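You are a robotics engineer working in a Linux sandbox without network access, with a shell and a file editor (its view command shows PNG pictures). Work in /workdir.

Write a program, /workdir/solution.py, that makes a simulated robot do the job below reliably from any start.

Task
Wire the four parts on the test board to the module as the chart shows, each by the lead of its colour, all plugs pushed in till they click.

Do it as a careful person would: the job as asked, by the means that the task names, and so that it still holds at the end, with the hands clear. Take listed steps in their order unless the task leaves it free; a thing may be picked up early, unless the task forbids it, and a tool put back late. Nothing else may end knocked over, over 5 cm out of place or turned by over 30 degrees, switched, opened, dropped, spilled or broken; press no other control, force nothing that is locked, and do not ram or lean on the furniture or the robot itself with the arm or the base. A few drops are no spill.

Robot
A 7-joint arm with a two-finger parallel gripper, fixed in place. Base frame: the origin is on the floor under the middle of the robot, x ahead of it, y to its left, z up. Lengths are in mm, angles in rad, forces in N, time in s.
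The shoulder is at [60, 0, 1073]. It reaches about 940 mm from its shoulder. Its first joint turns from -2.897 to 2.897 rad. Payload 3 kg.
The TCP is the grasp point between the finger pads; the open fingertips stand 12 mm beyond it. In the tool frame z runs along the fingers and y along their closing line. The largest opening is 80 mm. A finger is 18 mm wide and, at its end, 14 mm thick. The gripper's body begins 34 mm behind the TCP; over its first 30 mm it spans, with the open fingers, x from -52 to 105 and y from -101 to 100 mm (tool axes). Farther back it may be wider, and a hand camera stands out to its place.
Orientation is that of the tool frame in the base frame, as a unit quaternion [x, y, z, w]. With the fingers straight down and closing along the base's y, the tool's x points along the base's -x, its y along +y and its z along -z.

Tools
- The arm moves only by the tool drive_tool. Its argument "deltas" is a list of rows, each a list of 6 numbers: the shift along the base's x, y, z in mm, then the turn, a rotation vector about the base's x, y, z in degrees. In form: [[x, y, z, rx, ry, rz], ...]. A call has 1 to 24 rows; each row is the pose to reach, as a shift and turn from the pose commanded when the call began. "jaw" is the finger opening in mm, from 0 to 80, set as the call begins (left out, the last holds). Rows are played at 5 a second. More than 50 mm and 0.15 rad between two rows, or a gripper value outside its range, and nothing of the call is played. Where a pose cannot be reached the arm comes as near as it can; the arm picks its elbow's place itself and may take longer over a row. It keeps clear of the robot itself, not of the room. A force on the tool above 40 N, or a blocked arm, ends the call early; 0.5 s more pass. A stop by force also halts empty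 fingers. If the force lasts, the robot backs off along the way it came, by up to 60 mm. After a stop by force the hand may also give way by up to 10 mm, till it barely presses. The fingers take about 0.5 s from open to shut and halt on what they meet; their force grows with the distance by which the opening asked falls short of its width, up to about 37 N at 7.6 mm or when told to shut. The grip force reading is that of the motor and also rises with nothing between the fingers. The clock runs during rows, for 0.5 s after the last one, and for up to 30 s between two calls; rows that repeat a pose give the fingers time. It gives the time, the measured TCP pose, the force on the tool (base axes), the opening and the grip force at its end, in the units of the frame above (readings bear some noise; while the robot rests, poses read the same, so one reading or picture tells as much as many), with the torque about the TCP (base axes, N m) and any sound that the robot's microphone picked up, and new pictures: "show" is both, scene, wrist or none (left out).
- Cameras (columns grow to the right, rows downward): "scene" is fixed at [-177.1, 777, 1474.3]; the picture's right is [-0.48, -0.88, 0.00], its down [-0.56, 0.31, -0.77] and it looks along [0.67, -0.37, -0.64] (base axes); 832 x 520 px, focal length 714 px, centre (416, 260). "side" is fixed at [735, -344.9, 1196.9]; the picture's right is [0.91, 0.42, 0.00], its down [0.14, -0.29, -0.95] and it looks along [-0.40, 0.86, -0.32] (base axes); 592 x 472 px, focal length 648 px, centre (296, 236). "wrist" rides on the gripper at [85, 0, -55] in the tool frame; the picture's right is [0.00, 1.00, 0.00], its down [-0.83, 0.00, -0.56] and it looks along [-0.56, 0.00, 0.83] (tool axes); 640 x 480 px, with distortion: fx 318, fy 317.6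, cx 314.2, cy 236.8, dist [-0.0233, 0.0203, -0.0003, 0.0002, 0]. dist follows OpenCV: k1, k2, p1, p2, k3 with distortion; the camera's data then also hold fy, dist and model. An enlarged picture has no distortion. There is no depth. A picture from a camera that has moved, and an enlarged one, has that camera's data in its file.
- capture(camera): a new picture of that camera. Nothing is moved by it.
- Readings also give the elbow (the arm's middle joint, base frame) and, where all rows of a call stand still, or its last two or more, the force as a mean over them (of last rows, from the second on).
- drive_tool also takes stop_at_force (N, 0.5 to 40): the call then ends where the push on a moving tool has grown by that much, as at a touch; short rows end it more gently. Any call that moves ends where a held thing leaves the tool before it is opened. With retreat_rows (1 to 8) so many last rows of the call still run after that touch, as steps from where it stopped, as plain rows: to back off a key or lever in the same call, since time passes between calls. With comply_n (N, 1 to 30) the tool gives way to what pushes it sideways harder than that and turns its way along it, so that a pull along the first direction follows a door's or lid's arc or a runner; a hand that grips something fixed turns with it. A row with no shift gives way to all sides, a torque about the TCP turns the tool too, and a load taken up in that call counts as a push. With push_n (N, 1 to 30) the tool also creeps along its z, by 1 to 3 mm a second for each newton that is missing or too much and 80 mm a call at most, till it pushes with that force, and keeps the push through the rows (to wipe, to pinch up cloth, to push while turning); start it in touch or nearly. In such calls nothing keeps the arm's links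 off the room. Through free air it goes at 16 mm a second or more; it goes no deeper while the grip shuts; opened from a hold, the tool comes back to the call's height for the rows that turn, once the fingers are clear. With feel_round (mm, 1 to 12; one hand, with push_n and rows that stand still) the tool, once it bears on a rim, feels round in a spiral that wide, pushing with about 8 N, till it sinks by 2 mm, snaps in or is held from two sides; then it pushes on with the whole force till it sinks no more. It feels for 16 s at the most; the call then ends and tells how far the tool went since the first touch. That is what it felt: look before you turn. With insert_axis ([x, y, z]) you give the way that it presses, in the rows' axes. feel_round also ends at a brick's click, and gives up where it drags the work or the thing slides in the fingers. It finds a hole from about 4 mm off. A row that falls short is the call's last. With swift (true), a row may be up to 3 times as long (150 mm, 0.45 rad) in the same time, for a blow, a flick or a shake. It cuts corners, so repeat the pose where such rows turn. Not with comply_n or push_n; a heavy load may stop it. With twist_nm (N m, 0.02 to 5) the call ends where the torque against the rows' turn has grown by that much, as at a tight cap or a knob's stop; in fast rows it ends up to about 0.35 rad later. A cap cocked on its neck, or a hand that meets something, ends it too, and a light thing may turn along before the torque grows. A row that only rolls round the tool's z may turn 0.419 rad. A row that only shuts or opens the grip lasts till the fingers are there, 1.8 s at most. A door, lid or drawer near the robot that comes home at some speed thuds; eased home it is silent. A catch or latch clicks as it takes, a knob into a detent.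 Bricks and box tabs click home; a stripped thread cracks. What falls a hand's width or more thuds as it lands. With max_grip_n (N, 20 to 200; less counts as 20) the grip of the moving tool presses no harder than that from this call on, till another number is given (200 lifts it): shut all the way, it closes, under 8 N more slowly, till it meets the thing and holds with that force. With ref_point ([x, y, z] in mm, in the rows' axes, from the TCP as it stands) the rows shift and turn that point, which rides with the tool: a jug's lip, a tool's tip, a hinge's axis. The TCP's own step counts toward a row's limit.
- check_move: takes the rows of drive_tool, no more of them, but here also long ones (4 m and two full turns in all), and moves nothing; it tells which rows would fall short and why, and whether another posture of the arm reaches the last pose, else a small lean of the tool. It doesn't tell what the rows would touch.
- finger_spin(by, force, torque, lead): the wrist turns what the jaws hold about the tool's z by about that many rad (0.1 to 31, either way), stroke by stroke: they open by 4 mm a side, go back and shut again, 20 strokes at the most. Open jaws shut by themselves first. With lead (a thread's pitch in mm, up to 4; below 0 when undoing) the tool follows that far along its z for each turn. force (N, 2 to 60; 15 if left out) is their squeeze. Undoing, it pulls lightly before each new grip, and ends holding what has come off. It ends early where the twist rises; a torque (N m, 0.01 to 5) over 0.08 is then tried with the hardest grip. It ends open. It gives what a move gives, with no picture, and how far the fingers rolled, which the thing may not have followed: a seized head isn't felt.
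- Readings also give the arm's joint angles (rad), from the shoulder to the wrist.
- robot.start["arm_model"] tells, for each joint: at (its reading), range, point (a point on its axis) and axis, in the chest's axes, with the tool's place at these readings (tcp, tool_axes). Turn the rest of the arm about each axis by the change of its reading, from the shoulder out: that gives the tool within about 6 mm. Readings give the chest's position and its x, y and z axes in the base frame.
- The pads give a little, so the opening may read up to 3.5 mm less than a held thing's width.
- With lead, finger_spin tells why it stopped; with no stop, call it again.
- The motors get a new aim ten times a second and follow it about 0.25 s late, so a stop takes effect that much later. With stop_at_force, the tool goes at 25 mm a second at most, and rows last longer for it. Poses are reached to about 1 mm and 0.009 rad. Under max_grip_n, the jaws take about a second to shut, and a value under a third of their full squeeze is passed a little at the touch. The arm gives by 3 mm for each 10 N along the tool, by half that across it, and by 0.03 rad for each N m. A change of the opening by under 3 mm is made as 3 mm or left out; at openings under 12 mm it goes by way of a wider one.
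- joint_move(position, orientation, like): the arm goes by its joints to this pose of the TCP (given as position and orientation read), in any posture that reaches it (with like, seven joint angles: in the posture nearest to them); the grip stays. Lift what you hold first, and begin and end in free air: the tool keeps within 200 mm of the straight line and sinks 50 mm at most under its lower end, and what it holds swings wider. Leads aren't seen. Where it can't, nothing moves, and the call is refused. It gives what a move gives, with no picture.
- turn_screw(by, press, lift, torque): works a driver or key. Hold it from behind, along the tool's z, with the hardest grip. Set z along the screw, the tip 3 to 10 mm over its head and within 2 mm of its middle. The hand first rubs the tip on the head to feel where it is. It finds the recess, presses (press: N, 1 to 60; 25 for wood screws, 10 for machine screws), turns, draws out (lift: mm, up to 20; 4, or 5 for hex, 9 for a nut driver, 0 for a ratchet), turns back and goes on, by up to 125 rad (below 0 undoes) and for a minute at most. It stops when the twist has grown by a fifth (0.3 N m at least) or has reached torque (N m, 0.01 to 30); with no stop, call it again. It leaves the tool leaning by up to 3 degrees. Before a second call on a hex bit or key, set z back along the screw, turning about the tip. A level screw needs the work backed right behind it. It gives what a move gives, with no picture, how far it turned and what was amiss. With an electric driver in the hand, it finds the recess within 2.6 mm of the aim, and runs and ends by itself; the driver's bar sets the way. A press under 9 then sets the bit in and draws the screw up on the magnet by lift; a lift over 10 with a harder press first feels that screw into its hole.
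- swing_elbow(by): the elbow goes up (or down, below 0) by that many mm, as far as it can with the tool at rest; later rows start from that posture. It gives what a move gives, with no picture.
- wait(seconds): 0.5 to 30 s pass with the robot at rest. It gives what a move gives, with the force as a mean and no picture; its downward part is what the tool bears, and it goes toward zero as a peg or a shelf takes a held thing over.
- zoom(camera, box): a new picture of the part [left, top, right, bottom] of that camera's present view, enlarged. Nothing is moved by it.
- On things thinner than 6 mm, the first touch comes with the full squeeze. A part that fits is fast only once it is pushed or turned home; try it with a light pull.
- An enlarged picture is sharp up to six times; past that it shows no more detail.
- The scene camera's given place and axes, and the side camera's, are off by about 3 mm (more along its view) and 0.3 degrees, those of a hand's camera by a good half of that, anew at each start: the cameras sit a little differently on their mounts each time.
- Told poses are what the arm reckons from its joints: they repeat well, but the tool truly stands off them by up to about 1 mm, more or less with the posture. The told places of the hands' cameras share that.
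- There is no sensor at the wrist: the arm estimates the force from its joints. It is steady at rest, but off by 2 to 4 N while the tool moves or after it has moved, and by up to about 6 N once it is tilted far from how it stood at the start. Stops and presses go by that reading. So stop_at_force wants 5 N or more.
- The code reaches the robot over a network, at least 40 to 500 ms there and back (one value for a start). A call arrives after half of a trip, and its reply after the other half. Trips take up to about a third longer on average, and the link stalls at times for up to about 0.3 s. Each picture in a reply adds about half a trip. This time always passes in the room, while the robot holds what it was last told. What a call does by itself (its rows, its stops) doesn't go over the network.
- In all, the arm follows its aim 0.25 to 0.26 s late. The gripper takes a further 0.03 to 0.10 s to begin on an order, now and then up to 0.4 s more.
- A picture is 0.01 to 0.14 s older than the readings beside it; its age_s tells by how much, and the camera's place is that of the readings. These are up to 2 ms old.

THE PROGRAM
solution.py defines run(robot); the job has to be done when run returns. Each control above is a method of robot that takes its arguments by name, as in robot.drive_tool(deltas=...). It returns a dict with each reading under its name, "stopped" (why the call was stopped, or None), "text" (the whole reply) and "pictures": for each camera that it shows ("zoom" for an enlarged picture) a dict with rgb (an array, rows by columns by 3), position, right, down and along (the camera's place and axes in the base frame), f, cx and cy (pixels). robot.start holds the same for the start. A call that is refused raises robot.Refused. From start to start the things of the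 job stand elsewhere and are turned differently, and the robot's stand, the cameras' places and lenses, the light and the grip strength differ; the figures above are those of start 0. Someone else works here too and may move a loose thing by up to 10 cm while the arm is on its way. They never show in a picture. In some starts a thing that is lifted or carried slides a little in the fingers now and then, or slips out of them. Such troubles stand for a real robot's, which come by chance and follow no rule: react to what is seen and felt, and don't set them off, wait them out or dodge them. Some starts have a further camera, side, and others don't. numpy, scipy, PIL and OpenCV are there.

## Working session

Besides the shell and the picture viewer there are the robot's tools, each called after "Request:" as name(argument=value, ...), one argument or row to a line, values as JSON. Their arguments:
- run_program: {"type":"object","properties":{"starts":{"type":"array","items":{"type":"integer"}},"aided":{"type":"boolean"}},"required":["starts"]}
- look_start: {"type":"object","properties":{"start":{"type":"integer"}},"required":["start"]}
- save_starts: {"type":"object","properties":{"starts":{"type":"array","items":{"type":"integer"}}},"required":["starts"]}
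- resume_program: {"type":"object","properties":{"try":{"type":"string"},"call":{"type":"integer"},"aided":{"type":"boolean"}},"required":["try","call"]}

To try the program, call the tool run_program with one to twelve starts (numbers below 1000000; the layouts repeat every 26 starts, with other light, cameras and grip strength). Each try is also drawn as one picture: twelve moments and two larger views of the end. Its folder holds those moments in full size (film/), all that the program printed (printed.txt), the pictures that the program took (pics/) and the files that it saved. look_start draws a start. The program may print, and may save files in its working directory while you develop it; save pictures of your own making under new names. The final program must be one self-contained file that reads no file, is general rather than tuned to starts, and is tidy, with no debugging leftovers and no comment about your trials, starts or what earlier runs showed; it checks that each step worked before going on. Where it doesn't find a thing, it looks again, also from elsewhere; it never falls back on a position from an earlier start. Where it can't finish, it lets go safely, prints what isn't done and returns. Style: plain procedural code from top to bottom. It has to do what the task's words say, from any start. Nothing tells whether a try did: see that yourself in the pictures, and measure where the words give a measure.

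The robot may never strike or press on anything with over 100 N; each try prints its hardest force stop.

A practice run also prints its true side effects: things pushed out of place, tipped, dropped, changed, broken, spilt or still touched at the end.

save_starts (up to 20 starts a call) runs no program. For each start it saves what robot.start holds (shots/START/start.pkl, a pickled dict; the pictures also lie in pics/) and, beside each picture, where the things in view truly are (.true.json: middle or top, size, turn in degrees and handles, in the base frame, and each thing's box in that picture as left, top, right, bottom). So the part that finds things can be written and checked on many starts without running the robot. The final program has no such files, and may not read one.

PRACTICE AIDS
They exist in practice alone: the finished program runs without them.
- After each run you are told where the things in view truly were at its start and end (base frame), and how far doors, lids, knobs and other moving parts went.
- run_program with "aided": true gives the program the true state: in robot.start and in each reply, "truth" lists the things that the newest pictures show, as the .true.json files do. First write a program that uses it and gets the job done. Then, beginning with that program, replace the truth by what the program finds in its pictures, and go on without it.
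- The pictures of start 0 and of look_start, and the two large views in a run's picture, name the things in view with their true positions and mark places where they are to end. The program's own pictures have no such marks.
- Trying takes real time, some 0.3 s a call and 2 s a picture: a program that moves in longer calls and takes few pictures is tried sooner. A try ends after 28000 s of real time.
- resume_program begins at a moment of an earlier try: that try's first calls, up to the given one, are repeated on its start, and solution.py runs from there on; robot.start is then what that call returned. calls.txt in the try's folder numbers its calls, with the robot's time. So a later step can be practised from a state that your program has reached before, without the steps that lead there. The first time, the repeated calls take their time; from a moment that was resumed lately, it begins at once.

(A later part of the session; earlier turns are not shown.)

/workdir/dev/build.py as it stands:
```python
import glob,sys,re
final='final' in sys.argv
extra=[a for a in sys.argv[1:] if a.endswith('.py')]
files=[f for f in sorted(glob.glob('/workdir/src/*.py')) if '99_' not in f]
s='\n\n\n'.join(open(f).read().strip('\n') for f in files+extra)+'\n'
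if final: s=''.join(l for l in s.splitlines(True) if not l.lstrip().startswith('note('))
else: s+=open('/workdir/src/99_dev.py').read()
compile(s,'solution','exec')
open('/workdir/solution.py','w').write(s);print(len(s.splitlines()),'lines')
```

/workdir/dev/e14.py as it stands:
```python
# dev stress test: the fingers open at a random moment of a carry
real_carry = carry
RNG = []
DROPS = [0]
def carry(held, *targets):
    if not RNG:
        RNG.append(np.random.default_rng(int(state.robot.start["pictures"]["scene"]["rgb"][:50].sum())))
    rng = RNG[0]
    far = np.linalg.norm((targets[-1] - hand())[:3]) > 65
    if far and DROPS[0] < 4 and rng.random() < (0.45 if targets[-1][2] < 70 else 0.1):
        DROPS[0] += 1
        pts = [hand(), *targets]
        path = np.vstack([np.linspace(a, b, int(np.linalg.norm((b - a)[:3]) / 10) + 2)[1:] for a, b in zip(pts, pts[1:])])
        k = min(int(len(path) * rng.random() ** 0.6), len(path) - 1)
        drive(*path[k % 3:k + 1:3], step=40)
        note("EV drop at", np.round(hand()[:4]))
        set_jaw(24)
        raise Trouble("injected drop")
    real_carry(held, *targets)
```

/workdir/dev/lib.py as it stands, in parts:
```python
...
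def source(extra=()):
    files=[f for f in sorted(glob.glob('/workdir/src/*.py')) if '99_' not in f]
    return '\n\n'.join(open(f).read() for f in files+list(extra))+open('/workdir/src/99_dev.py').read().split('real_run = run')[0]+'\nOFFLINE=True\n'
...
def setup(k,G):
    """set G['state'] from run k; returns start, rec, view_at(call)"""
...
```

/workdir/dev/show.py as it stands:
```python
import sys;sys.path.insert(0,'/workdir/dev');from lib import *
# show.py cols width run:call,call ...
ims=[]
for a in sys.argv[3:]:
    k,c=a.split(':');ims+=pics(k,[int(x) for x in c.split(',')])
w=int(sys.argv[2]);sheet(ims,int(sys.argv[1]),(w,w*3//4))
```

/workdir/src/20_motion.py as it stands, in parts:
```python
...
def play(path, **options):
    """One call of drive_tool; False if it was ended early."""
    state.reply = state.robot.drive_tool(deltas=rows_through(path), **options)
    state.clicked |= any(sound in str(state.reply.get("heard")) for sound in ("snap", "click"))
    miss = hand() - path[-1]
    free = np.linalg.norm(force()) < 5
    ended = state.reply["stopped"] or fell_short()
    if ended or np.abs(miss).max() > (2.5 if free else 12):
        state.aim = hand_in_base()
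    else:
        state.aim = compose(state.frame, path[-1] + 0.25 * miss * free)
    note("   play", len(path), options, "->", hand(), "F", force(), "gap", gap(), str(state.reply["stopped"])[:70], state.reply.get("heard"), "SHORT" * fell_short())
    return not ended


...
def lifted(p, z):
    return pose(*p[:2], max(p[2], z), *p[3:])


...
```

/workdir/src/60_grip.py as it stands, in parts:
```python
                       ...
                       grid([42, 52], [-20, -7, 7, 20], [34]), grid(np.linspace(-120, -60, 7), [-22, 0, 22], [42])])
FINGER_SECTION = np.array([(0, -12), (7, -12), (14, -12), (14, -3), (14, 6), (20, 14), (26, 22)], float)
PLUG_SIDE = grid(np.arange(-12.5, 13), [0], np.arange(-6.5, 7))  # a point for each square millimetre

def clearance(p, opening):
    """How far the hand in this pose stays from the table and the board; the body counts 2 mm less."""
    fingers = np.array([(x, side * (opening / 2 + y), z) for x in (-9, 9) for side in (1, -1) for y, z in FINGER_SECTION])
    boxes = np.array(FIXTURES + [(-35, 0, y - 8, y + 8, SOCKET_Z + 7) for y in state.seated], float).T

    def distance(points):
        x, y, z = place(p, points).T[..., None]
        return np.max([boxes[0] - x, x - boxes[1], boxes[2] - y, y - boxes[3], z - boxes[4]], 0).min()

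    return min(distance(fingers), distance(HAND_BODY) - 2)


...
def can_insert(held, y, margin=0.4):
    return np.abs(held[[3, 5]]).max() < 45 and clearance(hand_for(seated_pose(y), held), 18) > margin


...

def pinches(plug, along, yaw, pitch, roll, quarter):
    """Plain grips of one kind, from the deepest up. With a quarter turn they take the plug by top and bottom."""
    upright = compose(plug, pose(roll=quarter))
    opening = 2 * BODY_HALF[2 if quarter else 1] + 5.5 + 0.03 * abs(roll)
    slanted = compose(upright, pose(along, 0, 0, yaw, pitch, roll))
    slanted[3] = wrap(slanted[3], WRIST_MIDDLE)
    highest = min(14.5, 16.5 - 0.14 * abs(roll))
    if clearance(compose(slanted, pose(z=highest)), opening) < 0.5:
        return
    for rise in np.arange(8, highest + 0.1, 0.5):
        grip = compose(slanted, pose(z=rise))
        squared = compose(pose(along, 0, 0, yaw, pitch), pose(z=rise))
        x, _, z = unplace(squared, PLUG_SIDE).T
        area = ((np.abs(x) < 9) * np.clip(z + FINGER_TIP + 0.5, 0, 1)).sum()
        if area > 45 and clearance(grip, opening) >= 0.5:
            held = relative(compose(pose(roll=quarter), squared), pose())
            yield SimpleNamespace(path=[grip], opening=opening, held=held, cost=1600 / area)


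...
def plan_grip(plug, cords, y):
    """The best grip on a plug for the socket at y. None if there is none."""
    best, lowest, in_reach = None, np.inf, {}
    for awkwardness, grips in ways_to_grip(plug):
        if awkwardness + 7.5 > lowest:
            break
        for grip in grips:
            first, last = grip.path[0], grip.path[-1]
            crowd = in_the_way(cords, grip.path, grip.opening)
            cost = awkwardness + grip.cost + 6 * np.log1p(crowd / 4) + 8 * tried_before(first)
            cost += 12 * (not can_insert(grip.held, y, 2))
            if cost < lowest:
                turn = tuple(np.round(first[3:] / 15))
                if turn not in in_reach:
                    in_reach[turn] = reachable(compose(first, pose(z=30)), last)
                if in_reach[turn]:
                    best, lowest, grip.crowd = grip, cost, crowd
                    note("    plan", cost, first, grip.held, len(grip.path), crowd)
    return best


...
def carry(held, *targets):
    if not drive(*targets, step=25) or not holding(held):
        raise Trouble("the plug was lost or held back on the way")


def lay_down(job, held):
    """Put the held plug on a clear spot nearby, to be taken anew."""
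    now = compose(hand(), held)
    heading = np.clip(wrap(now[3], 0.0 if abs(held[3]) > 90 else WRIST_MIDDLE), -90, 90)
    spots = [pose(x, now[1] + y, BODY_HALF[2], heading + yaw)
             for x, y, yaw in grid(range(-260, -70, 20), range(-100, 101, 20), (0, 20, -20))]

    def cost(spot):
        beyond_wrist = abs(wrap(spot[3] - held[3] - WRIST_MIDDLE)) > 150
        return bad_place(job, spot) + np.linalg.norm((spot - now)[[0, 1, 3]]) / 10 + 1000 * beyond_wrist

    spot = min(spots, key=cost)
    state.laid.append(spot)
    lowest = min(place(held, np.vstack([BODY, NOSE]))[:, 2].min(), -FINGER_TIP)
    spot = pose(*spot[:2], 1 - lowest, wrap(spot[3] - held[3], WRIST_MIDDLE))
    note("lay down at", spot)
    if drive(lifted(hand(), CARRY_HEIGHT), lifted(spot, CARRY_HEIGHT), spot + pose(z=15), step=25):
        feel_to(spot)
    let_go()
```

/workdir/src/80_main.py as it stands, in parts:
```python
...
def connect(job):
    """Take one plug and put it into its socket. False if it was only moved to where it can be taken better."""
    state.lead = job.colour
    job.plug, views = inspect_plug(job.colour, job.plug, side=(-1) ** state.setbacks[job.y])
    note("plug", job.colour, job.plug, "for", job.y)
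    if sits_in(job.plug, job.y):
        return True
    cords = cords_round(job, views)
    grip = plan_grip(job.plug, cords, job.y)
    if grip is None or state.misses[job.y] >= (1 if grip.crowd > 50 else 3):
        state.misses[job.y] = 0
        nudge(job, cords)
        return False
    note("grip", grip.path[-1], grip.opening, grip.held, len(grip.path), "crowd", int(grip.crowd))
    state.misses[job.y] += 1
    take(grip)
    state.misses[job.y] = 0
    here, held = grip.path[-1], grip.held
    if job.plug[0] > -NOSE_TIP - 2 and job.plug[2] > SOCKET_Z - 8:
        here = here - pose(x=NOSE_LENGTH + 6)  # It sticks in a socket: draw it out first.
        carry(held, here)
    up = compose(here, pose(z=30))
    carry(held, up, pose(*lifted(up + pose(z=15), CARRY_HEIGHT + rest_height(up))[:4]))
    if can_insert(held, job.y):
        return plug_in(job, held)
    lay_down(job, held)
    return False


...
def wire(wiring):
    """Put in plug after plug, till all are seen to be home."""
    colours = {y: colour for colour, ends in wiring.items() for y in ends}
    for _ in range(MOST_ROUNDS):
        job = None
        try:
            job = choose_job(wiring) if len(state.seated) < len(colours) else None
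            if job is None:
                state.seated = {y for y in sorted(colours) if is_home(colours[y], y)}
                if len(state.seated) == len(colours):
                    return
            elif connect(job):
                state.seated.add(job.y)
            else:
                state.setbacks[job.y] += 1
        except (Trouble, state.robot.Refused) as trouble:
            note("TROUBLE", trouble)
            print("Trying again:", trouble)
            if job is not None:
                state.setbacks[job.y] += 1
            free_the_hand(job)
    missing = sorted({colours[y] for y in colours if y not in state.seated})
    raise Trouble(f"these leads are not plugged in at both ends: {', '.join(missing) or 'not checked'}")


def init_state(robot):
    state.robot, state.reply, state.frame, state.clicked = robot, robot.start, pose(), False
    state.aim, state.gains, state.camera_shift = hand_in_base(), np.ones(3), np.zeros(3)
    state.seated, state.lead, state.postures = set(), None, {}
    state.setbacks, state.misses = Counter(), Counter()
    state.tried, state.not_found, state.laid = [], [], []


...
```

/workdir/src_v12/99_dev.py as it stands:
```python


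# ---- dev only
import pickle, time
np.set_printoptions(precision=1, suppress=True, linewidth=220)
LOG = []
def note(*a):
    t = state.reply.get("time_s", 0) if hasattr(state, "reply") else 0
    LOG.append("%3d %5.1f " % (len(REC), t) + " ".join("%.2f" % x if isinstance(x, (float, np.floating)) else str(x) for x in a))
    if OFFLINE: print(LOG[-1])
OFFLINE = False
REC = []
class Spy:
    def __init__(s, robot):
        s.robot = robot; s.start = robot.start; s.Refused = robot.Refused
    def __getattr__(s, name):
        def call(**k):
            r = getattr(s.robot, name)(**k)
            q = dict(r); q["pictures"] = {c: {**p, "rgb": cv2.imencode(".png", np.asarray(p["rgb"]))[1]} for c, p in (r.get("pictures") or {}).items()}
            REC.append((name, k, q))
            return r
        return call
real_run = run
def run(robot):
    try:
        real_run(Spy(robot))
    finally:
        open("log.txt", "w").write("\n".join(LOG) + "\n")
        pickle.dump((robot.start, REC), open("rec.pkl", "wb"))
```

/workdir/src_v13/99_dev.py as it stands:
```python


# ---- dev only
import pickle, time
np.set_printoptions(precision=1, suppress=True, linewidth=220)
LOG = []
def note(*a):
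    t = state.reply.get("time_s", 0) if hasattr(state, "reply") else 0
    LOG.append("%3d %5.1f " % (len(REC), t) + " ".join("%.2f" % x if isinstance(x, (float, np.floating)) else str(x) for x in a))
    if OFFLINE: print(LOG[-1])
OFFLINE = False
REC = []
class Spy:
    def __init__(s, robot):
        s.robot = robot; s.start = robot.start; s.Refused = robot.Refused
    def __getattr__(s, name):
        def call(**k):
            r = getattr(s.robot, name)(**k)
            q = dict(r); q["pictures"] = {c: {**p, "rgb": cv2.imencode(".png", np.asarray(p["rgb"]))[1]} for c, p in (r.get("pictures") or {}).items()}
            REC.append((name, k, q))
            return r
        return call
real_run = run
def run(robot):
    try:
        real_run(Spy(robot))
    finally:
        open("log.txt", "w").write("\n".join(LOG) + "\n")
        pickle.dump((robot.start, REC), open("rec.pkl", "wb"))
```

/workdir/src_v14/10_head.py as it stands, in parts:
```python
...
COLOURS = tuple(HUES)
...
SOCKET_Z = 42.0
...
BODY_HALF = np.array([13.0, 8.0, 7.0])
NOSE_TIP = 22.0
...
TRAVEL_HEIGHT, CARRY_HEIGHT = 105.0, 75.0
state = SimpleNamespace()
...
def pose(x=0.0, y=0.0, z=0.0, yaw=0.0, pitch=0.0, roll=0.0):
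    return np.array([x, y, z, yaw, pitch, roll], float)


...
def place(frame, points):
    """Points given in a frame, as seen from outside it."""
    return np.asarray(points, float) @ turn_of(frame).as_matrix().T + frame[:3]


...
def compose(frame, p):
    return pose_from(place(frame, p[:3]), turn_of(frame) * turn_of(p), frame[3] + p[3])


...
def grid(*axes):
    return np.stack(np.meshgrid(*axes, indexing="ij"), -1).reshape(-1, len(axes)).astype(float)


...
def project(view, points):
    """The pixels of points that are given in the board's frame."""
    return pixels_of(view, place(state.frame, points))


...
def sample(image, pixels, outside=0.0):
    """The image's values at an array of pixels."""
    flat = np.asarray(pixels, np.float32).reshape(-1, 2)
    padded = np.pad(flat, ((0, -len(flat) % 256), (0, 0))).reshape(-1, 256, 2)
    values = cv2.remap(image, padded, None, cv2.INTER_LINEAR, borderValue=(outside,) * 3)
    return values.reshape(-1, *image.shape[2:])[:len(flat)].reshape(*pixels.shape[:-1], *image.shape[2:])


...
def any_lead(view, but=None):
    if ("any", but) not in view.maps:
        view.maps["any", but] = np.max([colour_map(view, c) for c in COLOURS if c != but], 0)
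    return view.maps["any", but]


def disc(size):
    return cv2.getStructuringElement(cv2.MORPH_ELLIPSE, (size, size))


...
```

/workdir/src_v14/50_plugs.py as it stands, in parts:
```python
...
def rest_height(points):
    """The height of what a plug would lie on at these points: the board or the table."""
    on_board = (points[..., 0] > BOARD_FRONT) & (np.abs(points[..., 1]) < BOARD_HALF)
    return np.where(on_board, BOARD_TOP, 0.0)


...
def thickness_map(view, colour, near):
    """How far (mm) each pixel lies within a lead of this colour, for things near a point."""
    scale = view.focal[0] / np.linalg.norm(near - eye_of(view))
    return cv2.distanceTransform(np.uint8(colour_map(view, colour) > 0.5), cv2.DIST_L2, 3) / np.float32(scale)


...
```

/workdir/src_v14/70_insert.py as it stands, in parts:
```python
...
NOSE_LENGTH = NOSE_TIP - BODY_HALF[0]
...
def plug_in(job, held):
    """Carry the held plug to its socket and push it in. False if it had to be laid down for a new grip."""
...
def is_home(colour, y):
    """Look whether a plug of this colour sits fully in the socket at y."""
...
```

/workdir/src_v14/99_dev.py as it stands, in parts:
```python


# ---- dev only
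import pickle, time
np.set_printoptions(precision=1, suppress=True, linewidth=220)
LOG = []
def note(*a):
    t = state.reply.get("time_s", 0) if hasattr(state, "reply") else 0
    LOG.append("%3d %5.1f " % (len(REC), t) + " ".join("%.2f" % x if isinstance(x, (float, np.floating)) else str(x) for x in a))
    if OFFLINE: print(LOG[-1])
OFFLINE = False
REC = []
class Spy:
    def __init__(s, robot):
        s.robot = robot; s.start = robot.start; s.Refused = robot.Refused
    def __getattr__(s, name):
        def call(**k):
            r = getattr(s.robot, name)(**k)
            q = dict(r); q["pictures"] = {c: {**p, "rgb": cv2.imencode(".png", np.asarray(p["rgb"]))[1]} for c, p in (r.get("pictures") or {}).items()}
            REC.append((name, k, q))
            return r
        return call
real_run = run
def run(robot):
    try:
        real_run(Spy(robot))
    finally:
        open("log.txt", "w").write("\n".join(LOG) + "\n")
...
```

View /workdir/view/m.png

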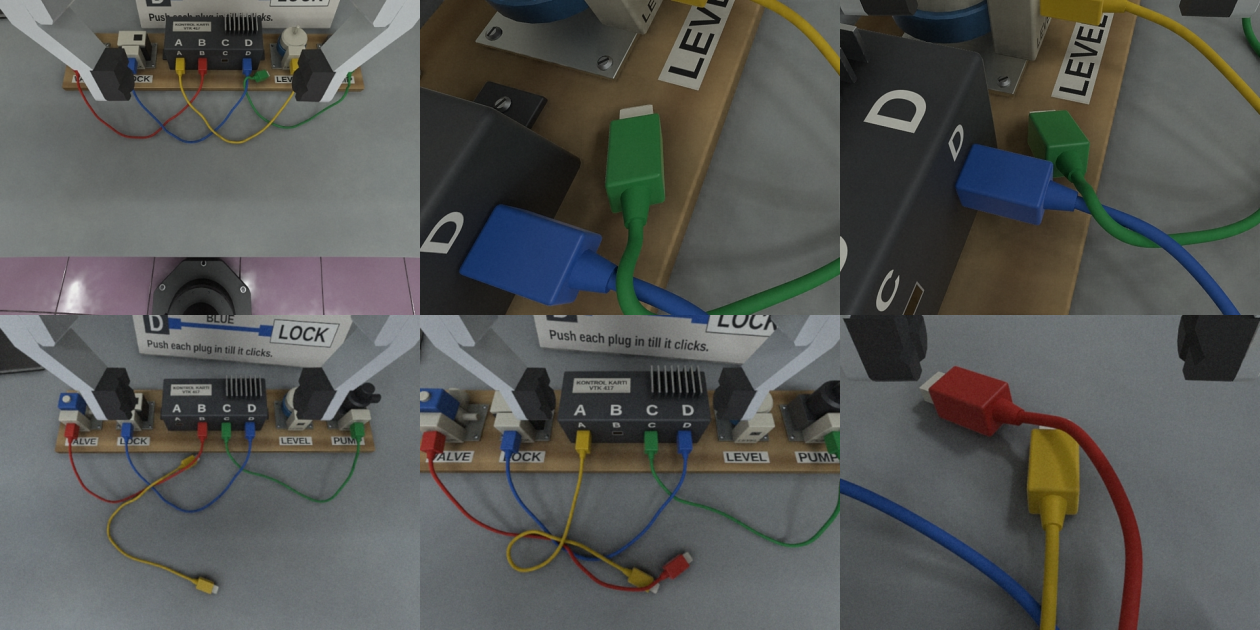

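```bash
cd /workdir && cat dev/t14.py | head -30; cat > dev/t17.py <<'E'
import sys,glob;sys.path.insert(0,'/workdir/dev');from lib import *
from multiprocessing import Pool
exec(source(),globals())
note=lambda *a:None
def one(d):
    k='%d_%s'%(int(d.split('/')[-1][:3]),d.split('start')[1]);out=[]
    start,rec,L,view_at=setup(k,globals())
    for l in L.splitlines():
        m=re.match(r' *(\d+) +[\d.]+ plug (\w+) \[(.*?)\]',l)
        if not m: continue
        c,colour,plug=int(m[1]),m[2],np.array(m[3].split(),float)
        zs=[i+1 for i in range(c) if rec[i][0]=='zoom'][-2:]
        ov=[i+1 for i in range(c) if rec[i][0]=='capture'][-1]
        views=[view_at(z) for z in zs];o=view_at(ov)
        pts=place(pose(*plug[:4]),grid(np.arange(-15,23,1.5),np.arange(-7.5,8,1.5),np.arange(5,45,1.5)))
        filled=np.zeros(len(pts),bool)
        for name in COLOURS:
            if name!=colour:
                filled|=np.all([sample(thickness_map(v,name,plug[:3]),project(v,pts))>1 for v in views],0)
        f2=filled&(sample(cv2.dilate(any_lead(o,but=colour),disc(5)),project(o,pts),outside=1.)>.5)
        if filled.sum(): out.append('%s:%d %s %d %d z%d'%(k,c,colour[0],filled.sum(),f2.sum(),(pts[filled,2]-plug[2]).mean()))
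    return out
with Pool(2) as p:
    for o in p.map(one,sorted(sum([glob.glob('/workdir/runs/%03d_*'%r) for r in map(int,sys.argv[1:])],[]))):
        if o: print(' | '.join(o))
E
python3 dev/t17.py 21 33 34 38
```

```text
# offline: cords + plan + nudge for run:overview_call:view1:view2:colour
import sys;sys.path.insert(0,'/workdir/dev');from lib import *
import time
exec(source(),globals())
OFFLINE=False
reachable=lambda *a:True
class Stop(Exception):pass
def move(*a,**k): raise Stop
ims=[]
for a in sys.argv[1:]:
    k,c0,c1,c2=a.split(':');start,rec,L,view_at=setup(k,globals());state.laid=[]
    l=next(l for l in L.splitlines() if l.split()[0]==c2 and ' plug ' in l and ' for ' in l)
    job=SimpleNamespace(colour=l.split()[3],plug=np.array(re.search(r'\[(.*?)\]',l).group(1).split(),float),y=float(l.split()[-1]),mate=None,overview=view_at(int(c0)))
    job.neighbours=[p for c in COLOURS for p in loose_plugs(job.overview,c) if np.linalg.norm(p[:2]-job.plug[:2])>9]
    views=[view_at(int(c1)),view_at(int(c2))]
    t=time.time();cords=cords_round(job,views);t1=time.time();g=plan_grip(job.plug,cords,job.y);t2=time.time()
    print(a,job.plug,len(cords),'grip',g and (g.path[-1],g.held,g.crowd))
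    try: nudge(job,cords)
    except (Stop,Trouble) as e: print('   ',LOG[-1],e,'times %.1f %.1f %.1f'%(t1-t,t2-t1,time.time()-t2))
    s=4;im=np.ascontiguousarray(sample(job.overview.image,project(job.overview,plane_points(job.plug[0]+np.arange(70,-70,-1/s),job.plug[1]+np.arange(70,-70,-1/s),7))).clip(0,255).astype(np.uint8))
    px=lambda P:np.int32((70-(P[...,1::-1]-job.plug[1::-1]))*s)
    for p in cords[np.argsort(cords[:,2])]: cv2.circle(im,tuple(px(p).tolist()),1,(int(min(255,p[2]*14)),)*3,-1)
    def fing(p,o,col):
        for sd in(1,-1): cv2.polylines(im,[px(place(p,[(x,sd*(o/2+y),-12) for x,y in((-9,0),(9,0),(9,14),(-9,14))]))],True,col,1)
    if g: fing(g.path[-1],g.opening,(255,0,255))
    if 'nudge' in LOG[-1]:
        st,en=[np.array(x.split(),float) for x in re.findall(r'\[(.*?)\]',LOG[-1])];fing(st,0,(0,255,255));fing(en,0,(255,128,0))
    ims.append(im)
sheet(ims,3,(500,500),flip=False)
21_17:82 r 473 0 z28
21_20:85 r 60 0 z39 | 21_20:105 r 33 0 z40
21_22:251 r 45 45 z9 | 21_22:267 r 97 81 z10 | 21_22:344 b 38 38 z16 | 21_22:380 b 124 124 z22 | 21_22:393 b 51 51 z13 | 21_22:411 b 165 145 z20 | 21_22:423 b 88 67 z25 | 21_22:436 b 220 185 z20
21_8:192 g 12 4 z23 | 21_8:216 g 1 0 z32 | 21_8:238 g 96 0 z28 | 21_8:261 g 2 0 z32 | 21_8:294 g 59 59 z19
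21_9:90 r 37 0 z42
33_23:80 g 2 2 z4 | 33_23:93 g 124 72 z19 | 33_23:107 g 82 80 z15
33_30:44 r 4 3 z11
34_35:108 r 90 0 z40
34_40:60 g 128 128 z23
34_43:83 r 549 0 z27
34_46:60 r 45 0 z40 | 34_46:80 r 35 0 z40
38_50:140 g 139 99 z29
38_51:153 b 1 1 z18
38_56:41 r 7 6 z6 | 38_56:181 y 131 131 z20
38_58:135 b 383 350 z25 | 38_58:434 g 18 16 z41 | 38_58:449 g 53 0 z39
38_59:281 y 157 116 z16
```

```bash
cd /workdir && python3 dev/show.py 3 420 34_40:56,60,76 33_23:103,107,125 38_50:136,140,156
```

```text
(no output)
```

View /workdir/view/m.png

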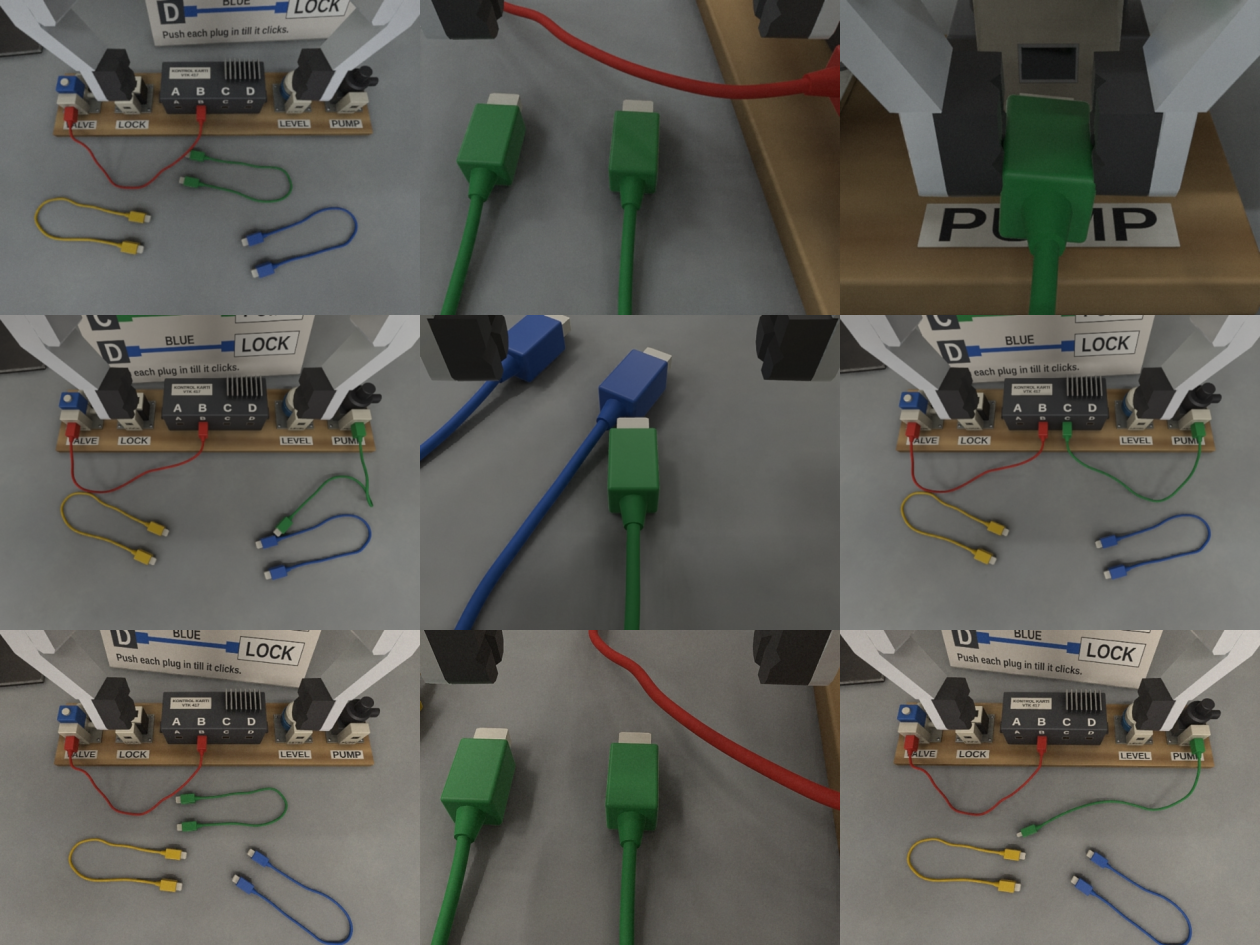

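```bash
cd /workdir && python3 - <<'E'
def sub(p,a,b):
    s=open(p).read();assert s.count(a)==1,(p,a,s.count(a));open(p,'w').write(s.replace(a,b))
sub('src/20_motion.py','''    state.clicked |= any(sound in str(state.reply.get("heard")) for sound in ("snap", "click"))
''','''    heard = str(state.reply.get("heard"))
    state.clicked |= "snap" in heard or "click" in heard
    state.popped |= "pop" in heard
''')
sub('src/60_grip.py','''FINGER_SECTION = np.array([(0, -12), (7, -12), (14, -12), (14, -3), (14, 6), (20, 14), (26, 22)], float)
''','''FINGER = np.array([(x, y, z) for x in np.linspace(-9, 9, 5)  # y from the pad's face outward
                   for y, z in ((0, -12), (7, -12), (14, -12), (14, -3), (14, 6), (20, 14), (26, 22))])
''')
sub('src/60_grip.py','''    fingers = np.array([(x, side * (opening / 2 + y), z) for x in (-9, 9) for side in (1, -1) for y, z in FINGER_SECTION])
''','''    fingers = np.vstack([(FINGER + [0, opening / 2, 0]) * [1, side, 1] for side in (1, -1)])
''')
sub('src/60_grip.py','''            if cost < lowest:
                turn =''','''            if cost < lowest and all(clearance(compose(first, pose(z=z)), grip.opening) > 0 for z in (8, 18, 28)):
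                turn =''')
sub('src/60_grip.py','''def pinches(plug,''','''def overhang(job, views):
    """How far the job's plug has to be drawn back to get from under the cords of other leads."""
    above = grid(np.arange(-15, NOSE_TIP + 4, 1.5), np.arange(-7.5, 8, 1.5), np.arange(8, 45, 1.5))
    points = place(pose(*job.plug[:4]), above)
    filled = np.all([sample(any_lead(view, but=job.colour), project(view, points)) > 0.5
                     for view in (*views, job.overview)], 0)
    return NOSE_TIP + 12 - above[filled, 0].min() if filled.sum() > 50 else 0.0


def pinches(plug,''')
sub('src/60_grip.py','''def lay_down(job, held):''','''def lift(plug, grip, back):
    """Lift a plug that has been taken, after drawing it back by so many mm where there is room."""
    here = grip.path[-1]
    drawn = here + pose(*place(pose(yaw=plug[3]), [-back, 0, 0.06 * back]))
    if back and clearance(drawn, 2 * BODY_HALF[1]) > 0:
        note("EV back", back)
        here = drawn
        carry(grip.held, here)
    up = compose(here, pose(z=30))
    carry(grip.held, up, pose(*lifted(up + pose(z=15), CARRY_HEIGHT + rest_height(up))[:4]))


def lay_down(job, held):''')
sub('src/80_main.py','''    here, held = grip.path[-1], grip.held
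    if job.plug[0] > -NOSE_TIP - 2 and job.plug[2] > SOCKET_Z - 8:
        here = here - pose(x=NOSE_LENGTH + 6)  # It sticks in a socket: draw it out first.
        carry(held, here)
    up = compose(here, pose(z=30))
    carry(held, up, pose(*lifted(up + pose(z=15), CARRY_HEIGHT + rest_height(up))[:4]))
    if can_insert(held, job.y):
        return plug_in(job, held)
    lay_down(job, held)
''','''    sticks_in_socket = job.plug[0] > -NOSE_TIP - 2 and job.plug[2] > SOCKET_Z - 8
    lift(job.plug, grip, NOSE_LENGTH + 6 if sticks_in_socket else overhang(job, views))
    if can_insert(grip.held, job.y):
        return plug_in(job, grip.held)
    lay_down(job, grip.held)
''')
sub('src/80_main.py','''        try:
            job = choose_job''','''        try:
            if state.popped:
                state.popped = False
                state.seated = {y for y in sorted(state.seated) if is_home(colours[y], y)}
            job = choose_job''')
sub('src/80_main.py','''    state.robot, state.reply, state.frame, state.clicked = robot, robot.start, pose(), False
''','''    state.robot, state.reply, state.frame = robot, robot.start, pose()
    state.clicked = state.popped = False
''')
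E
cat > dev/t17.py <<'E'
import sys,glob;sys.path.insert(0,'/workdir/dev');from lib import *
from multiprocessing import Pool
exec(source(),globals())
note=lambda *a:None
def one(d):
    k='%d_%s'%(int(d.split('/')[-1][:3]),d.split('start')[1]);out=[]
    start,rec,L,view_at=setup(k,globals())
    for l in L.splitlines():
        m=re.match(r' *(\d+) +[\d.]+ plug (\w+) \[(.*?)\]',l)
        if not m: continue
        c,colour,plug=int(m[1]),m[2],np.array(m[3].split(),float)
        zs=[i+1 for i in range(c) if rec[i][0]=='zoom'][-2:]
        ov=[i+1 for i in range(c) if rec[i][0]=='capture'][-1]
        b=overhang(SimpleNamespace(plug=plug,colour=colour,overview=view_at(ov)),[view_at(z) for z in zs])
        if b: out.append('%s:%d %s %d'%(k,c,colour[0],b))
    return out
with Pool(2) as p:
    for o in p.map(one,sorted(sum([glob.glob('/workdir/runs/%03d_*'%r) for r in map(int,sys.argv[1:])],[]))):
        if o: print(' | '.join(o))
E
python3 dev/t17.py 21 33 34 38
```

```text
21_22:251 r 49 | 21_22:267 r 49 | 21_22:344 b 29 | 21_22:380 b 35 | 21_22:393 b 35 | 21_22:411 b 44 | 21_22:423 b 49 | 21_22:436 b 44
21_8:294 g 38
33_23:93 g 20 | 33_23:107 g 16
34_40:60 g 29
38_50:140 g 20
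38_51:153 b 13
38_56:181 y 49
38_58:135 b 23
38_59:281 y 38
```

```bash
cd /workdir && cp -r src src_v15 && python3 dev/build.py dev/e14.py && cat > dev/s.sh <<'E'
#!/bin/bash
cd /workdir; r=${1:-$(ls runs | tail -1 | cut -c1-3 | sed 's/^0*//')}; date; echo run $r
python3 dev/summ.py $r | sed -e 's/T\[[0-9]*:injected drop\]//g' -e 's/  */ /g' -e 's/\. /,/g' -e 's/drop at //g' -e 's/the fingers did not //g' -e 's/ P / /g' -e 's/ S-\?[0-9]*([^)]*,0\.[0-2][0-9])//g'
grep -c " pop" runs/$(printf %03d $r)_*/log.txt | grep -v ":0"
E
chmod +x dev/s.sh
```

```text
1423 lines
```

Request:
run_program(
  starts=[60,61,62,63,64,65,66,67,68,69],
)

```text
start 60: the program ran to its end; ended at 363 s after 256 calls; force stops 0; side effects: none; picture: runs/039_start60/film.png
truly, at the start (base frame, mm): red lead middle [313.0, 557.0, 744.0]; red plug middle [420.0, 536.0, 747.0], turned -116.0 degrees; red plug middle [400.0, 490.0, 747.0], turned -114.0 degrees; blue lead middle [523.0, 266.0, 743.0]; blue plug middle [460.0, 355.0, 747.0], turned 48.0 degrees; blue plug middle [427.0, 318.0, 747.0], turned 48.0 degrees; yellow lead middle [290.0, 567.0, 745.0]; yellow plug middle [345.0, 472.0, 747.0], turned -158.0 degrees; yellow plug middle [298.0, 460.0, 747.0], turned -161.0 degrees; green lead middle [613.0, 341.0, 743.0]; green plug middle [562.0, 438.0, 747.0], turned 41.0 degrees; green plug middle [524.0, 405.0, 747.0], turned 41.0 degrees
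truly, at the end (base frame, mm): red lead middle [456.0, 542.0, 765.0]; red plug middle [397.0, 687.0, 782.0], turned -45.0 degrees; red plug middle [563.0, 522.0, 782.0], turned -45.0 degrees; blue lead middle [481.0, 476.0, 761.0]; blue plug middle [622.0, 462.0, 782.0], turned -46.0 degrees; blue plug middle [468.0, 616.0, 782.0], turned -45.0 degrees; yellow lead middle [560.0, 451.0, 769.0]; yellow plug middle [533.0, 551.0, 782.0], turned -44.0 degrees; yellow plug middle [687.0, 398.0, 782.0], turned -47.0 degrees; green lead middle [618.0, 346.0, 762.0]; green plug middle [758.0, 327.0, 782.0], turned -46.0 degrees; green plug middle [593.0, 492.0, 782.0], turned -45.0 degrees; wiring chart middle [805.0, 653.0, 873.0], turned -55.0 degrees
Trying again: injected drop
Trying again: injected drop
Trying again: injected drop
Trying again: injected drop
Done: all plugs are in their sockets.

start 61: the program ran to its end; ended at 488 s after 298 calls; force stops 0; side effects: none; picture: runs/039_start61/film.png
truly, at the start (base frame, mm): red lead middle [252.0, 575.0, 743.0]; red plug middle [355.0, 539.0, 747.0], turned -122.0 degrees; red plug middle [328.0, 497.0, 747.0], turned -122.0 degrees; blue lead middle [507.0, 301.0, 743.0]; blue plug middle [405.0, 337.0, 747.0], turned 83.0 degrees; blue plug middle [399.0, 288.0, 747.0], turned 83.0 degrees; yellow lead middle [247.0, 461.0, 743.0]; yellow plug middle [351.0, 427.0, 747.0], turned -121.0 degrees; yellow plug middle [325.0, 384.0, 747.0], turned -121.0 degrees; green lead middle [483.0, 416.0, 743.0]; green plug middle [420.0, 505.0, 747.0], turned 49.0 degrees; green plug middle [387.0, 467.0, 747.0], turned 49.0 degrees
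truly, at the end (base frame, mm): red lead middle [317.0, 578.0, 776.0]; red plug middle [291.0, 723.0, 782.0], turned 135.0 degrees; red plug middle [457.0, 557.0, 782.0], turned -45.0 degrees; blue lead middle [375.0, 509.0, 770.0]; blue plug middle [516.0, 498.0, 782.0], turned -45.0 degrees; blue plug middle [362.0, 652.0, 782.0], turned -45.0 degrees; yellow lead middle [441.0, 445.0, 763.0]; yellow plug middle [427.0, 587.0, 782.0], turned -44.0 degrees; yellow plug middle [581.0, 433.0, 783.0], turned -45.0 degrees; green lead middle [515.0, 397.0, 766.0]; green plug middle [652.0, 362.0, 782.0], turned 134.0 degrees; green plug middle [486.0, 528.0, 782.0], turned -45.0 degrees; wiring chart middle [708.0, 715.0, 873.0], turned -42.0 degrees
Trying again: injected drop
Trying again: injected drop
Trying again: the green plug is not where it was seen
Trying again: the plug is not seen in the fingers
Trying again: injected drop
Trying again: injected drop
Trying again: the plug was lost or held back on the way
Done: all plugs are in their sockets.

start 62: the program ran to its end; ended at 447 s after 321 calls; force stops 0; side effects: none; picture: runs/039_start62/film.png
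truly, at the start (base frame, mm): red lead middle [281.0, 497.0, 743.0]; red plug middle [385.0, 463.0, 747.0], turned -121.0 degrees; red plug middle [359.0, 420.0, 747.0], turned -121.0 degrees; blue lead middle [457.0, 121.0, 743.0]; blue plug middle [427.0, 226.0, 747.0], turned 29.0 degrees; blue plug middle [383.0, 202.0, 747.0], turned 29.0 degrees; yellow lead middle [190.0, 437.0, 743.0]; yellow plug middle [297.0, 418.0, 747.0], turned -113.0 degrees; yellow plug middle [278.0, 372.0, 747.0], turned -113.0 degrees; green lead middle [503.0, 293.0, 743.0]; green plug middle [445.0, 385.0, 747.0], turned 46.0 degrees; green plug middle [410.0, 349.0, 747.0], turned 46.0 degrees
truly, at the end (base frame, mm): red lead middle [379.0, 488.0, 778.0]; red plug middle [327.0, 616.0, 782.0], turned 137.0 degrees; red plug middle [492.0, 451.0, 782.0], turned 135.0 degrees; blue lead middle [409.0, 405.0, 766.0]; blue plug middle [551.0, 392.0, 782.0], turned -45.0 degrees; blue plug middle [397.0, 546.0, 782.0], turned -45.0 degrees; yellow lead middle [494.0, 368.0, 771.0]; yellow plug middle [462.0, 481.0, 782.0], turned -45.0 degrees; yellow plug middle [617.0, 327.0, 782.0], turned -45.0 degrees; green lead middle [545.0, 276.0, 763.0]; green plug middle [687.0, 256.0, 782.0], turned -46.0 degrees; green plug middle [522.0, 422.0, 782.0], turned -45.0 degrees; wiring chart middle [597.0, 679.0, 873.0], turned -40.0 degrees
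Trying again: injected drop
Trying again: injected drop
Trying again: injected drop
Trying again: injected drop
Done: all plugs are in their sockets.

start 63: the program ran to its end; ended at 463 s after 264 calls; force stops 0; side effects: none; picture: runs/039_start63/film.png
truly, at the start (base frame, mm): red lead middle [342.0, 618.0, 743.0]; red plug middle [428.0, 551.0, 747.0], turned -141.0 degrees; red plug middle [389.0, 520.0, 747.0], turned -142.0 degrees; blue lead middle [498.0, 365.0, 743.0]; blue plug middle [406.0, 424.0, 747.0], turned 71.0 degrees; blue plug middle [390.0, 377.0, 747.0], turned 71.0 degrees; yellow lead middle [281.0, 554.0, 743.0]; yellow plug middle [365.0, 484.0, 747.0], turned -143.0 degrees; yellow plug middle [325.0, 454.0, 747.0], turned -143.0 degrees; green lead middle [580.0, 410.0, 743.0]; green plug middle [494.0, 483.0, 747.0], turned 74.0 degrees; green plug middle [480.0, 435.0, 747.0], turned 74.0 degrees
truly, at the end (base frame, mm): red lead middle [352.0, 641.0, 765.0]; red plug middle [327.0, 758.0, 782.0], turned -45.0 degrees; red plug middle [492.0, 593.0, 782.0], turned 135.0 degrees; blue lead middle [409.0, 546.0, 766.0]; blue plug middle [551.0, 533.0, 782.0], turned -46.0 degrees; blue plug middle [397.0, 687.0, 782.0], turned -45.0 degrees; yellow lead middle [474.0, 483.0, 764.0]; yellow plug middle [462.0, 622.0, 782.0], turned -45.0 degrees; yellow plug middle [616.0, 468.0, 782.0], turned -46.0 degrees; green lead middle [543.0, 421.0, 762.0]; green plug middle [687.0, 397.0, 782.0], turned -46.0 degrees; green plug middle [522.0, 563.0, 782.0], turned -44.0 degrees; wiring chart middle [670.0, 762.0, 873.0], turned -46.0 degrees
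Trying again: injected drop
Trying again: injected drop
Trying again: the fingers did not get down to the plug
Trying again: injected drop
Done: all plugs are in their sockets.

start 64: the program ran to its end; ended at 356 s after 207 calls; force stops 0; side effects: none; picture: runs/039_start64/film.png
truly, at the start (base frame, mm): red lead middle [281.0, 610.0, 743.0]; red plug middle [386.0, 578.0, 747.0], turned -120.0 degrees; red plug middle [361.0, 535.0, 747.0], turned -120.0 degrees; blue lead middle [529.0, 323.0, 744.0]; blue plug middle [443.0, 389.0, 747.0], turned 67.0 degrees; blue plug middle [421.0, 343.0, 747.0], turned 66.0 degrees; yellow lead middle [189.0, 522.0, 743.0]; yellow plug middle [296.0, 496.0, 747.0], turned -117.0 degrees; yellow plug middle [273.0, 452.0, 747.0], turned -117.0 degrees; green lead middle [497.0, 401.0, 743.0]; green plug middle [466.0, 505.0, 747.0], turned 30.0 degrees; green plug middle [423.0, 480.0, 747.0], turned 30.0 degrees
truly, at the end (base frame, mm): red lead middle [347.0, 615.0, 761.0]; red plug middle [327.0, 758.0, 782.0], turned -44.0 degrees; red plug middle [491.0, 593.0, 782.0], turned -47.0 degrees; blue lead middle [410.0, 547.0, 762.0]; blue plug middle [551.0, 533.0, 782.0], turned -46.0 degrees; blue plug middle [397.0, 687.0, 782.0], turned -45.0 degrees; yellow lead middle [475.0, 482.0, 764.0]; yellow plug middle [462.0, 622.0, 782.0], turned -45.0 degrees; yellow plug middle [617.0, 468.0, 782.0], turned -46.0 degrees; green lead middle [545.0, 418.0, 762.0]; green plug middle [687.0, 397.0, 782.0], turned -45.0 degrees; green plug middle [522.0, 563.0, 782.0], turned -44.0 degrees; wiring chart middle [781.0, 678.0, 873.0], turned -54.0 degrees
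Trying again: injected drop
Done: all plugs are in their sockets.

start 65: the program ran to its end; ended at 361 s after 249 calls; force stops 0; side effects: none; picture: runs/039_start65/film.png
truly, at the start (base frame, mm): red lead middle [393.0, 590.0, 743.0]; red plug middle [474.0, 517.0, 747.0], turned -145.0 degrees; red plug middle [433.0, 488.0, 747.0], turned -145.0 degrees; blue lead middle [635.0, 236.0, 743.0]; blue plug middle [556.0, 311.0, 747.0], turned 59.0 degrees; blue plug middle [531.0, 268.0, 747.0], turned 59.0 degrees; yellow lead middle [333.0, 431.0, 743.0]; yellow plug middle [419.0, 364.0, 747.0], turned -141.0 degrees; yellow plug middle [380.0, 333.0, 747.0], turned -141.0 degrees; green lead middle [577.0, 361.0, 743.0]; green plug middle [517.0, 450.0, 747.0], turned 44.0 degrees; green plug middle [480.0, 415.0, 747.0], turned 44.0 degrees
truly, at the end (base frame, mm): red lead middle [426.0, 572.0, 765.0]; red plug middle [397.0, 687.0, 782.0], turned -44.0 degrees; red plug middle [563.0, 522.0, 782.0], turned -45.0 degrees; blue lead middle [485.0, 473.0, 765.0]; blue plug middle [622.0, 462.0, 782.0], turned -45.0 degrees; blue plug middle [468.0, 617.0, 782.0], turned -45.0 degrees; yellow lead middle [545.0, 410.0, 766.0]; yellow plug middle [533.0, 551.0, 782.0], turned -45.0 degrees; yellow plug middle [687.0, 397.0, 782.0], turned -45.0 degrees; green lead middle [626.0, 348.0, 768.0]; green plug middle [758.0, 327.0, 782.0], turned -47.0 degrees; green plug middle [593.0, 492.0, 782.0], turned 136.0 degrees; wiring chart middle [806.0, 636.0, 873.0], turned -42.0 degrees
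Trying again: injected drop
Trying again: injected drop
Trying again: injected drop
Trying again: injected drop
Done: all plugs are in their sockets.

start 66: the program ran to its end; ended at 349 s after 242 calls; force stops 0; side effects: none; picture: runs/039_start66/film.png
truly, at the start (base frame, mm): red lead middle [260.0, 649.0, 743.0]; red plug middle [342.0, 577.0, 747.0], turned -145.0 degrees; red plug middle [301.0, 548.0, 747.0], turned -145.0 degrees; blue lead middle [450.0, 270.0, 743.0]; blue plug middle [368.0, 342.0, 747.0], turned 62.0 degrees; blue plug middle [345.0, 298.0, 747.0], turned 62.0 degrees; yellow lead middle [171.0, 582.0, 743.0]; yellow plug middle [253.0, 510.0, 747.0], turned -145.0 degrees; yellow plug middle [212.0, 481.0, 747.0], turned -145.0 degrees; green lead middle [440.0, 413.0, 743.0]; green plug middle [402.0, 515.0, 747.0], turned 34.0 degrees; green plug middle [360.0, 487.0, 747.0], turned 34.0 degrees
truly, at the end (base frame, mm): red lead middle [314.0, 585.0, 764.0]; red plug middle [291.0, 723.0, 782.0], turned -44.0 degrees; red plug middle [456.0, 557.0, 782.0], turned -46.0 degrees; blue lead middle [375.0, 511.0, 765.0]; blue plug middle [516.0, 498.0, 782.0], turned -45.0 degrees; blue plug middle [362.0, 652.0, 782.0], turned -45.0 degrees; yellow lead middle [467.0, 455.0, 769.0]; yellow plug middle [427.0, 587.0, 782.0], turned -44.0 degrees; yellow plug middle [581.0, 432.0, 783.0], turned -45.0 degrees; green lead middle [509.0, 383.0, 761.0]; green plug middle [652.0, 362.0, 782.0], turned -45.0 degrees; green plug middle [486.0, 528.0, 782.0], turned -45.0 degrees
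Trying again: the plug was lost or held back on the way
Trying again: injected drop
Trying again: injected drop
Done: all plugs are in their sockets.

start 67: the program ran to its end; ended at 627 s after 345 calls; force stops 0; side effects: none; picture: runs/039_start67/film.png
truly, at the start (base frame, mm): red lead middle [276.0, 556.0, 743.0]; red plug middle [367.0, 490.0, 747.0], turned -147.0 degrees; red plug middle [324.0, 463.0, 747.0], turned -147.0 degrees; blue lead middle [485.0, 191.0, 743.0]; blue plug middle [406.0, 265.0, 747.0], turned 59.0 degrees; blue plug middle [381.0, 223.0, 747.0], turned 61.0 degrees; yellow lead middle [221.0, 354.0, 743.0]; yellow plug middle [330.0, 354.0, 747.0], turned -104.0 degrees; yellow plug middle [318.0, 305.0, 747.0], turned -104.0 degrees; green lead middle [505.0, 278.0, 743.0]; green plug middle [441.0, 363.0, 747.0], turned 46.0 degrees; green plug middle [408.0, 328.0, 747.0], turned 52.0 degrees
truly, at the end (base frame, mm): red lead middle [352.0, 472.0, 759.0]; red plug middle [327.0, 616.0, 782.0], turned -44.0 degrees; red plug middle [492.0, 451.0, 781.0], turned -46.0 degrees; blue lead middle [411.0, 404.0, 765.0]; blue plug middle [552.0, 392.0, 782.0], turned -45.0 degrees; blue plug middle [397.0, 546.0, 782.0], turned -45.0 degrees; yellow lead middle [476.0, 339.0, 761.0]; yellow plug middle [463.0, 480.0, 782.0], turned -44.0 degrees; yellow plug middle [617.0, 327.0, 782.0], turned -46.0 degrees; green lead middle [558.0, 291.0, 770.0]; green plug middle [687.0, 256.0, 782.0], turned 134.0 degrees; green plug middle [522.0, 421.0, 782.0], turned 135.0 degrees; wiring chart middle [642.0, 658.0, 873.0], turned -54.0 degrees
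Trying again: injected drop
Trying again: injected drop
Trying again: the fingers did not close on the plug's sides
Trying again: the fingers did not get down to the plug
Trying again: the plug was lost or held back on the way
Trying again: injected drop
Trying again: the plug was lost or held back on the way
Trying again: injected drop
Done: all plugs are in their sockets.

start 68: the program ran to its end; ended at 400 s after 298 calls; force stops 0; side effects: none; picture: runs/039_start68/film.png
truly, at the start (base frame, mm): red lead middle [413.0, 561.0, 743.0]; red plug middle [487.0, 480.0, 747.0], turned -151.0 degrees; red plug middle [443.0, 455.0, 747.0], turned -151.0 degrees; blue lead middle [567.0, 260.0, 743.0]; blue plug middle [483.0, 330.0, 747.0], turned 63.0 degrees; blue plug middle [461.0, 286.0, 747.0], turned 63.0 degrees; yellow lead middle [289.0, 376.0, 743.0]; yellow plug middle [398.0, 373.0, 747.0], turned -105.0 degrees; yellow plug middle [385.0, 324.0, 747.0], turned -105.0 degrees; green lead middle [628.0, 351.0, 743.0]; green plug middle [558.0, 435.0, 747.0], turned 53.0 degrees; green plug middle [528.0, 395.0, 747.0], turned 53.0 degrees
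truly, at the end (base frame, mm): red lead middle [460.0, 533.0, 767.0]; red plug middle [433.0, 652.0, 782.0], turned -45.0 degrees; red plug middle [598.0, 486.0, 782.0], turned -45.0 degrees; blue lead middle [518.0, 440.0, 762.0]; blue plug middle [658.0, 426.0, 783.0], turned -43.0 degrees; blue plug middle [503.0, 581.0, 782.0], turned -45.0 degrees; yellow lead middle [582.0, 375.0, 763.0]; yellow plug middle [569.0, 516.0, 782.0], turned -45.0 degrees; yellow plug middle [723.0, 362.0, 782.0], turned -45.0 degrees; green lead middle [669.0, 355.0, 773.0]; green plug middle [793.0, 292.0, 782.0], turned -47.0 degrees; green plug middle [628.0, 456.0, 782.0], turned 136.0 degrees; wiring chart middle [867.0, 591.0, 873.0], turned -43.0 degrees
Trying again: injected drop
Trying again: injected drop
Trying again: injected drop
Done: all plugs are in their sockets.

start 69: the program ran to its end; ended at 406 s after 254 calls; force stops 0; side effects: none; picture: runs/039_start69/film.png
truly, at the start (base frame, mm): red lead middle [279.0, 513.0, 743.0]; red plug middle [362.0, 442.0, 747.0], turned -144.0 degrees; red plug middle [321.0, 413.0, 747.0], turned -144.0 degrees; blue lead middle [475.0, 237.0, 745.0]; blue plug middle [391.0, 304.0, 747.0], turned 64.0 degrees; blue plug middle [366.0, 260.0, 747.0], turned 64.0 degrees; yellow lead middle [210.0, 416.0, 743.0]; yellow plug middle [304.0, 361.0, 747.0], turned -134.0 degrees; yellow plug middle [269.0, 325.0, 747.0], turned -134.0 degrees; green lead middle [518.0, 271.0, 743.0]; green plug middle [475.0, 372.0, 747.0], turned 36.0 degrees; green plug middle [436.0, 341.0, 747.0], turned 37.0 degrees
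truly, at the end (base frame, mm): red lead middle [365.0, 490.0, 772.0]; red plug middle [326.0, 617.0, 782.0], turned 135.0 degrees; red plug middle [492.0, 451.0, 782.0], turned 135.0 degrees; blue lead middle [411.0, 404.0, 764.0]; blue plug middle [551.0, 392.0, 782.0], turned -45.0 degrees; blue plug middle [397.0, 546.0, 782.0], turned -45.0 degrees; yellow lead middle [474.0, 341.0, 766.0]; yellow plug middle [462.0, 481.0, 782.0], turned -45.0 degrees; yellow plug middle [616.0, 327.0, 782.0], turned -46.0 degrees; green lead middle [557.0, 291.0, 771.0]; green plug middle [686.0, 257.0, 782.0], turned 132.0 degrees; green plug middle [522.0, 422.0, 782.0], turned 135.0 degrees; wiring chart middle [597.0, 696.0, 873.0], turned -42.0 degrees
Trying again: injected drop
Trying again: injected drop
Trying again: injected drop
Trying again: injected drop
Done: all plugs are in their sockets.
```

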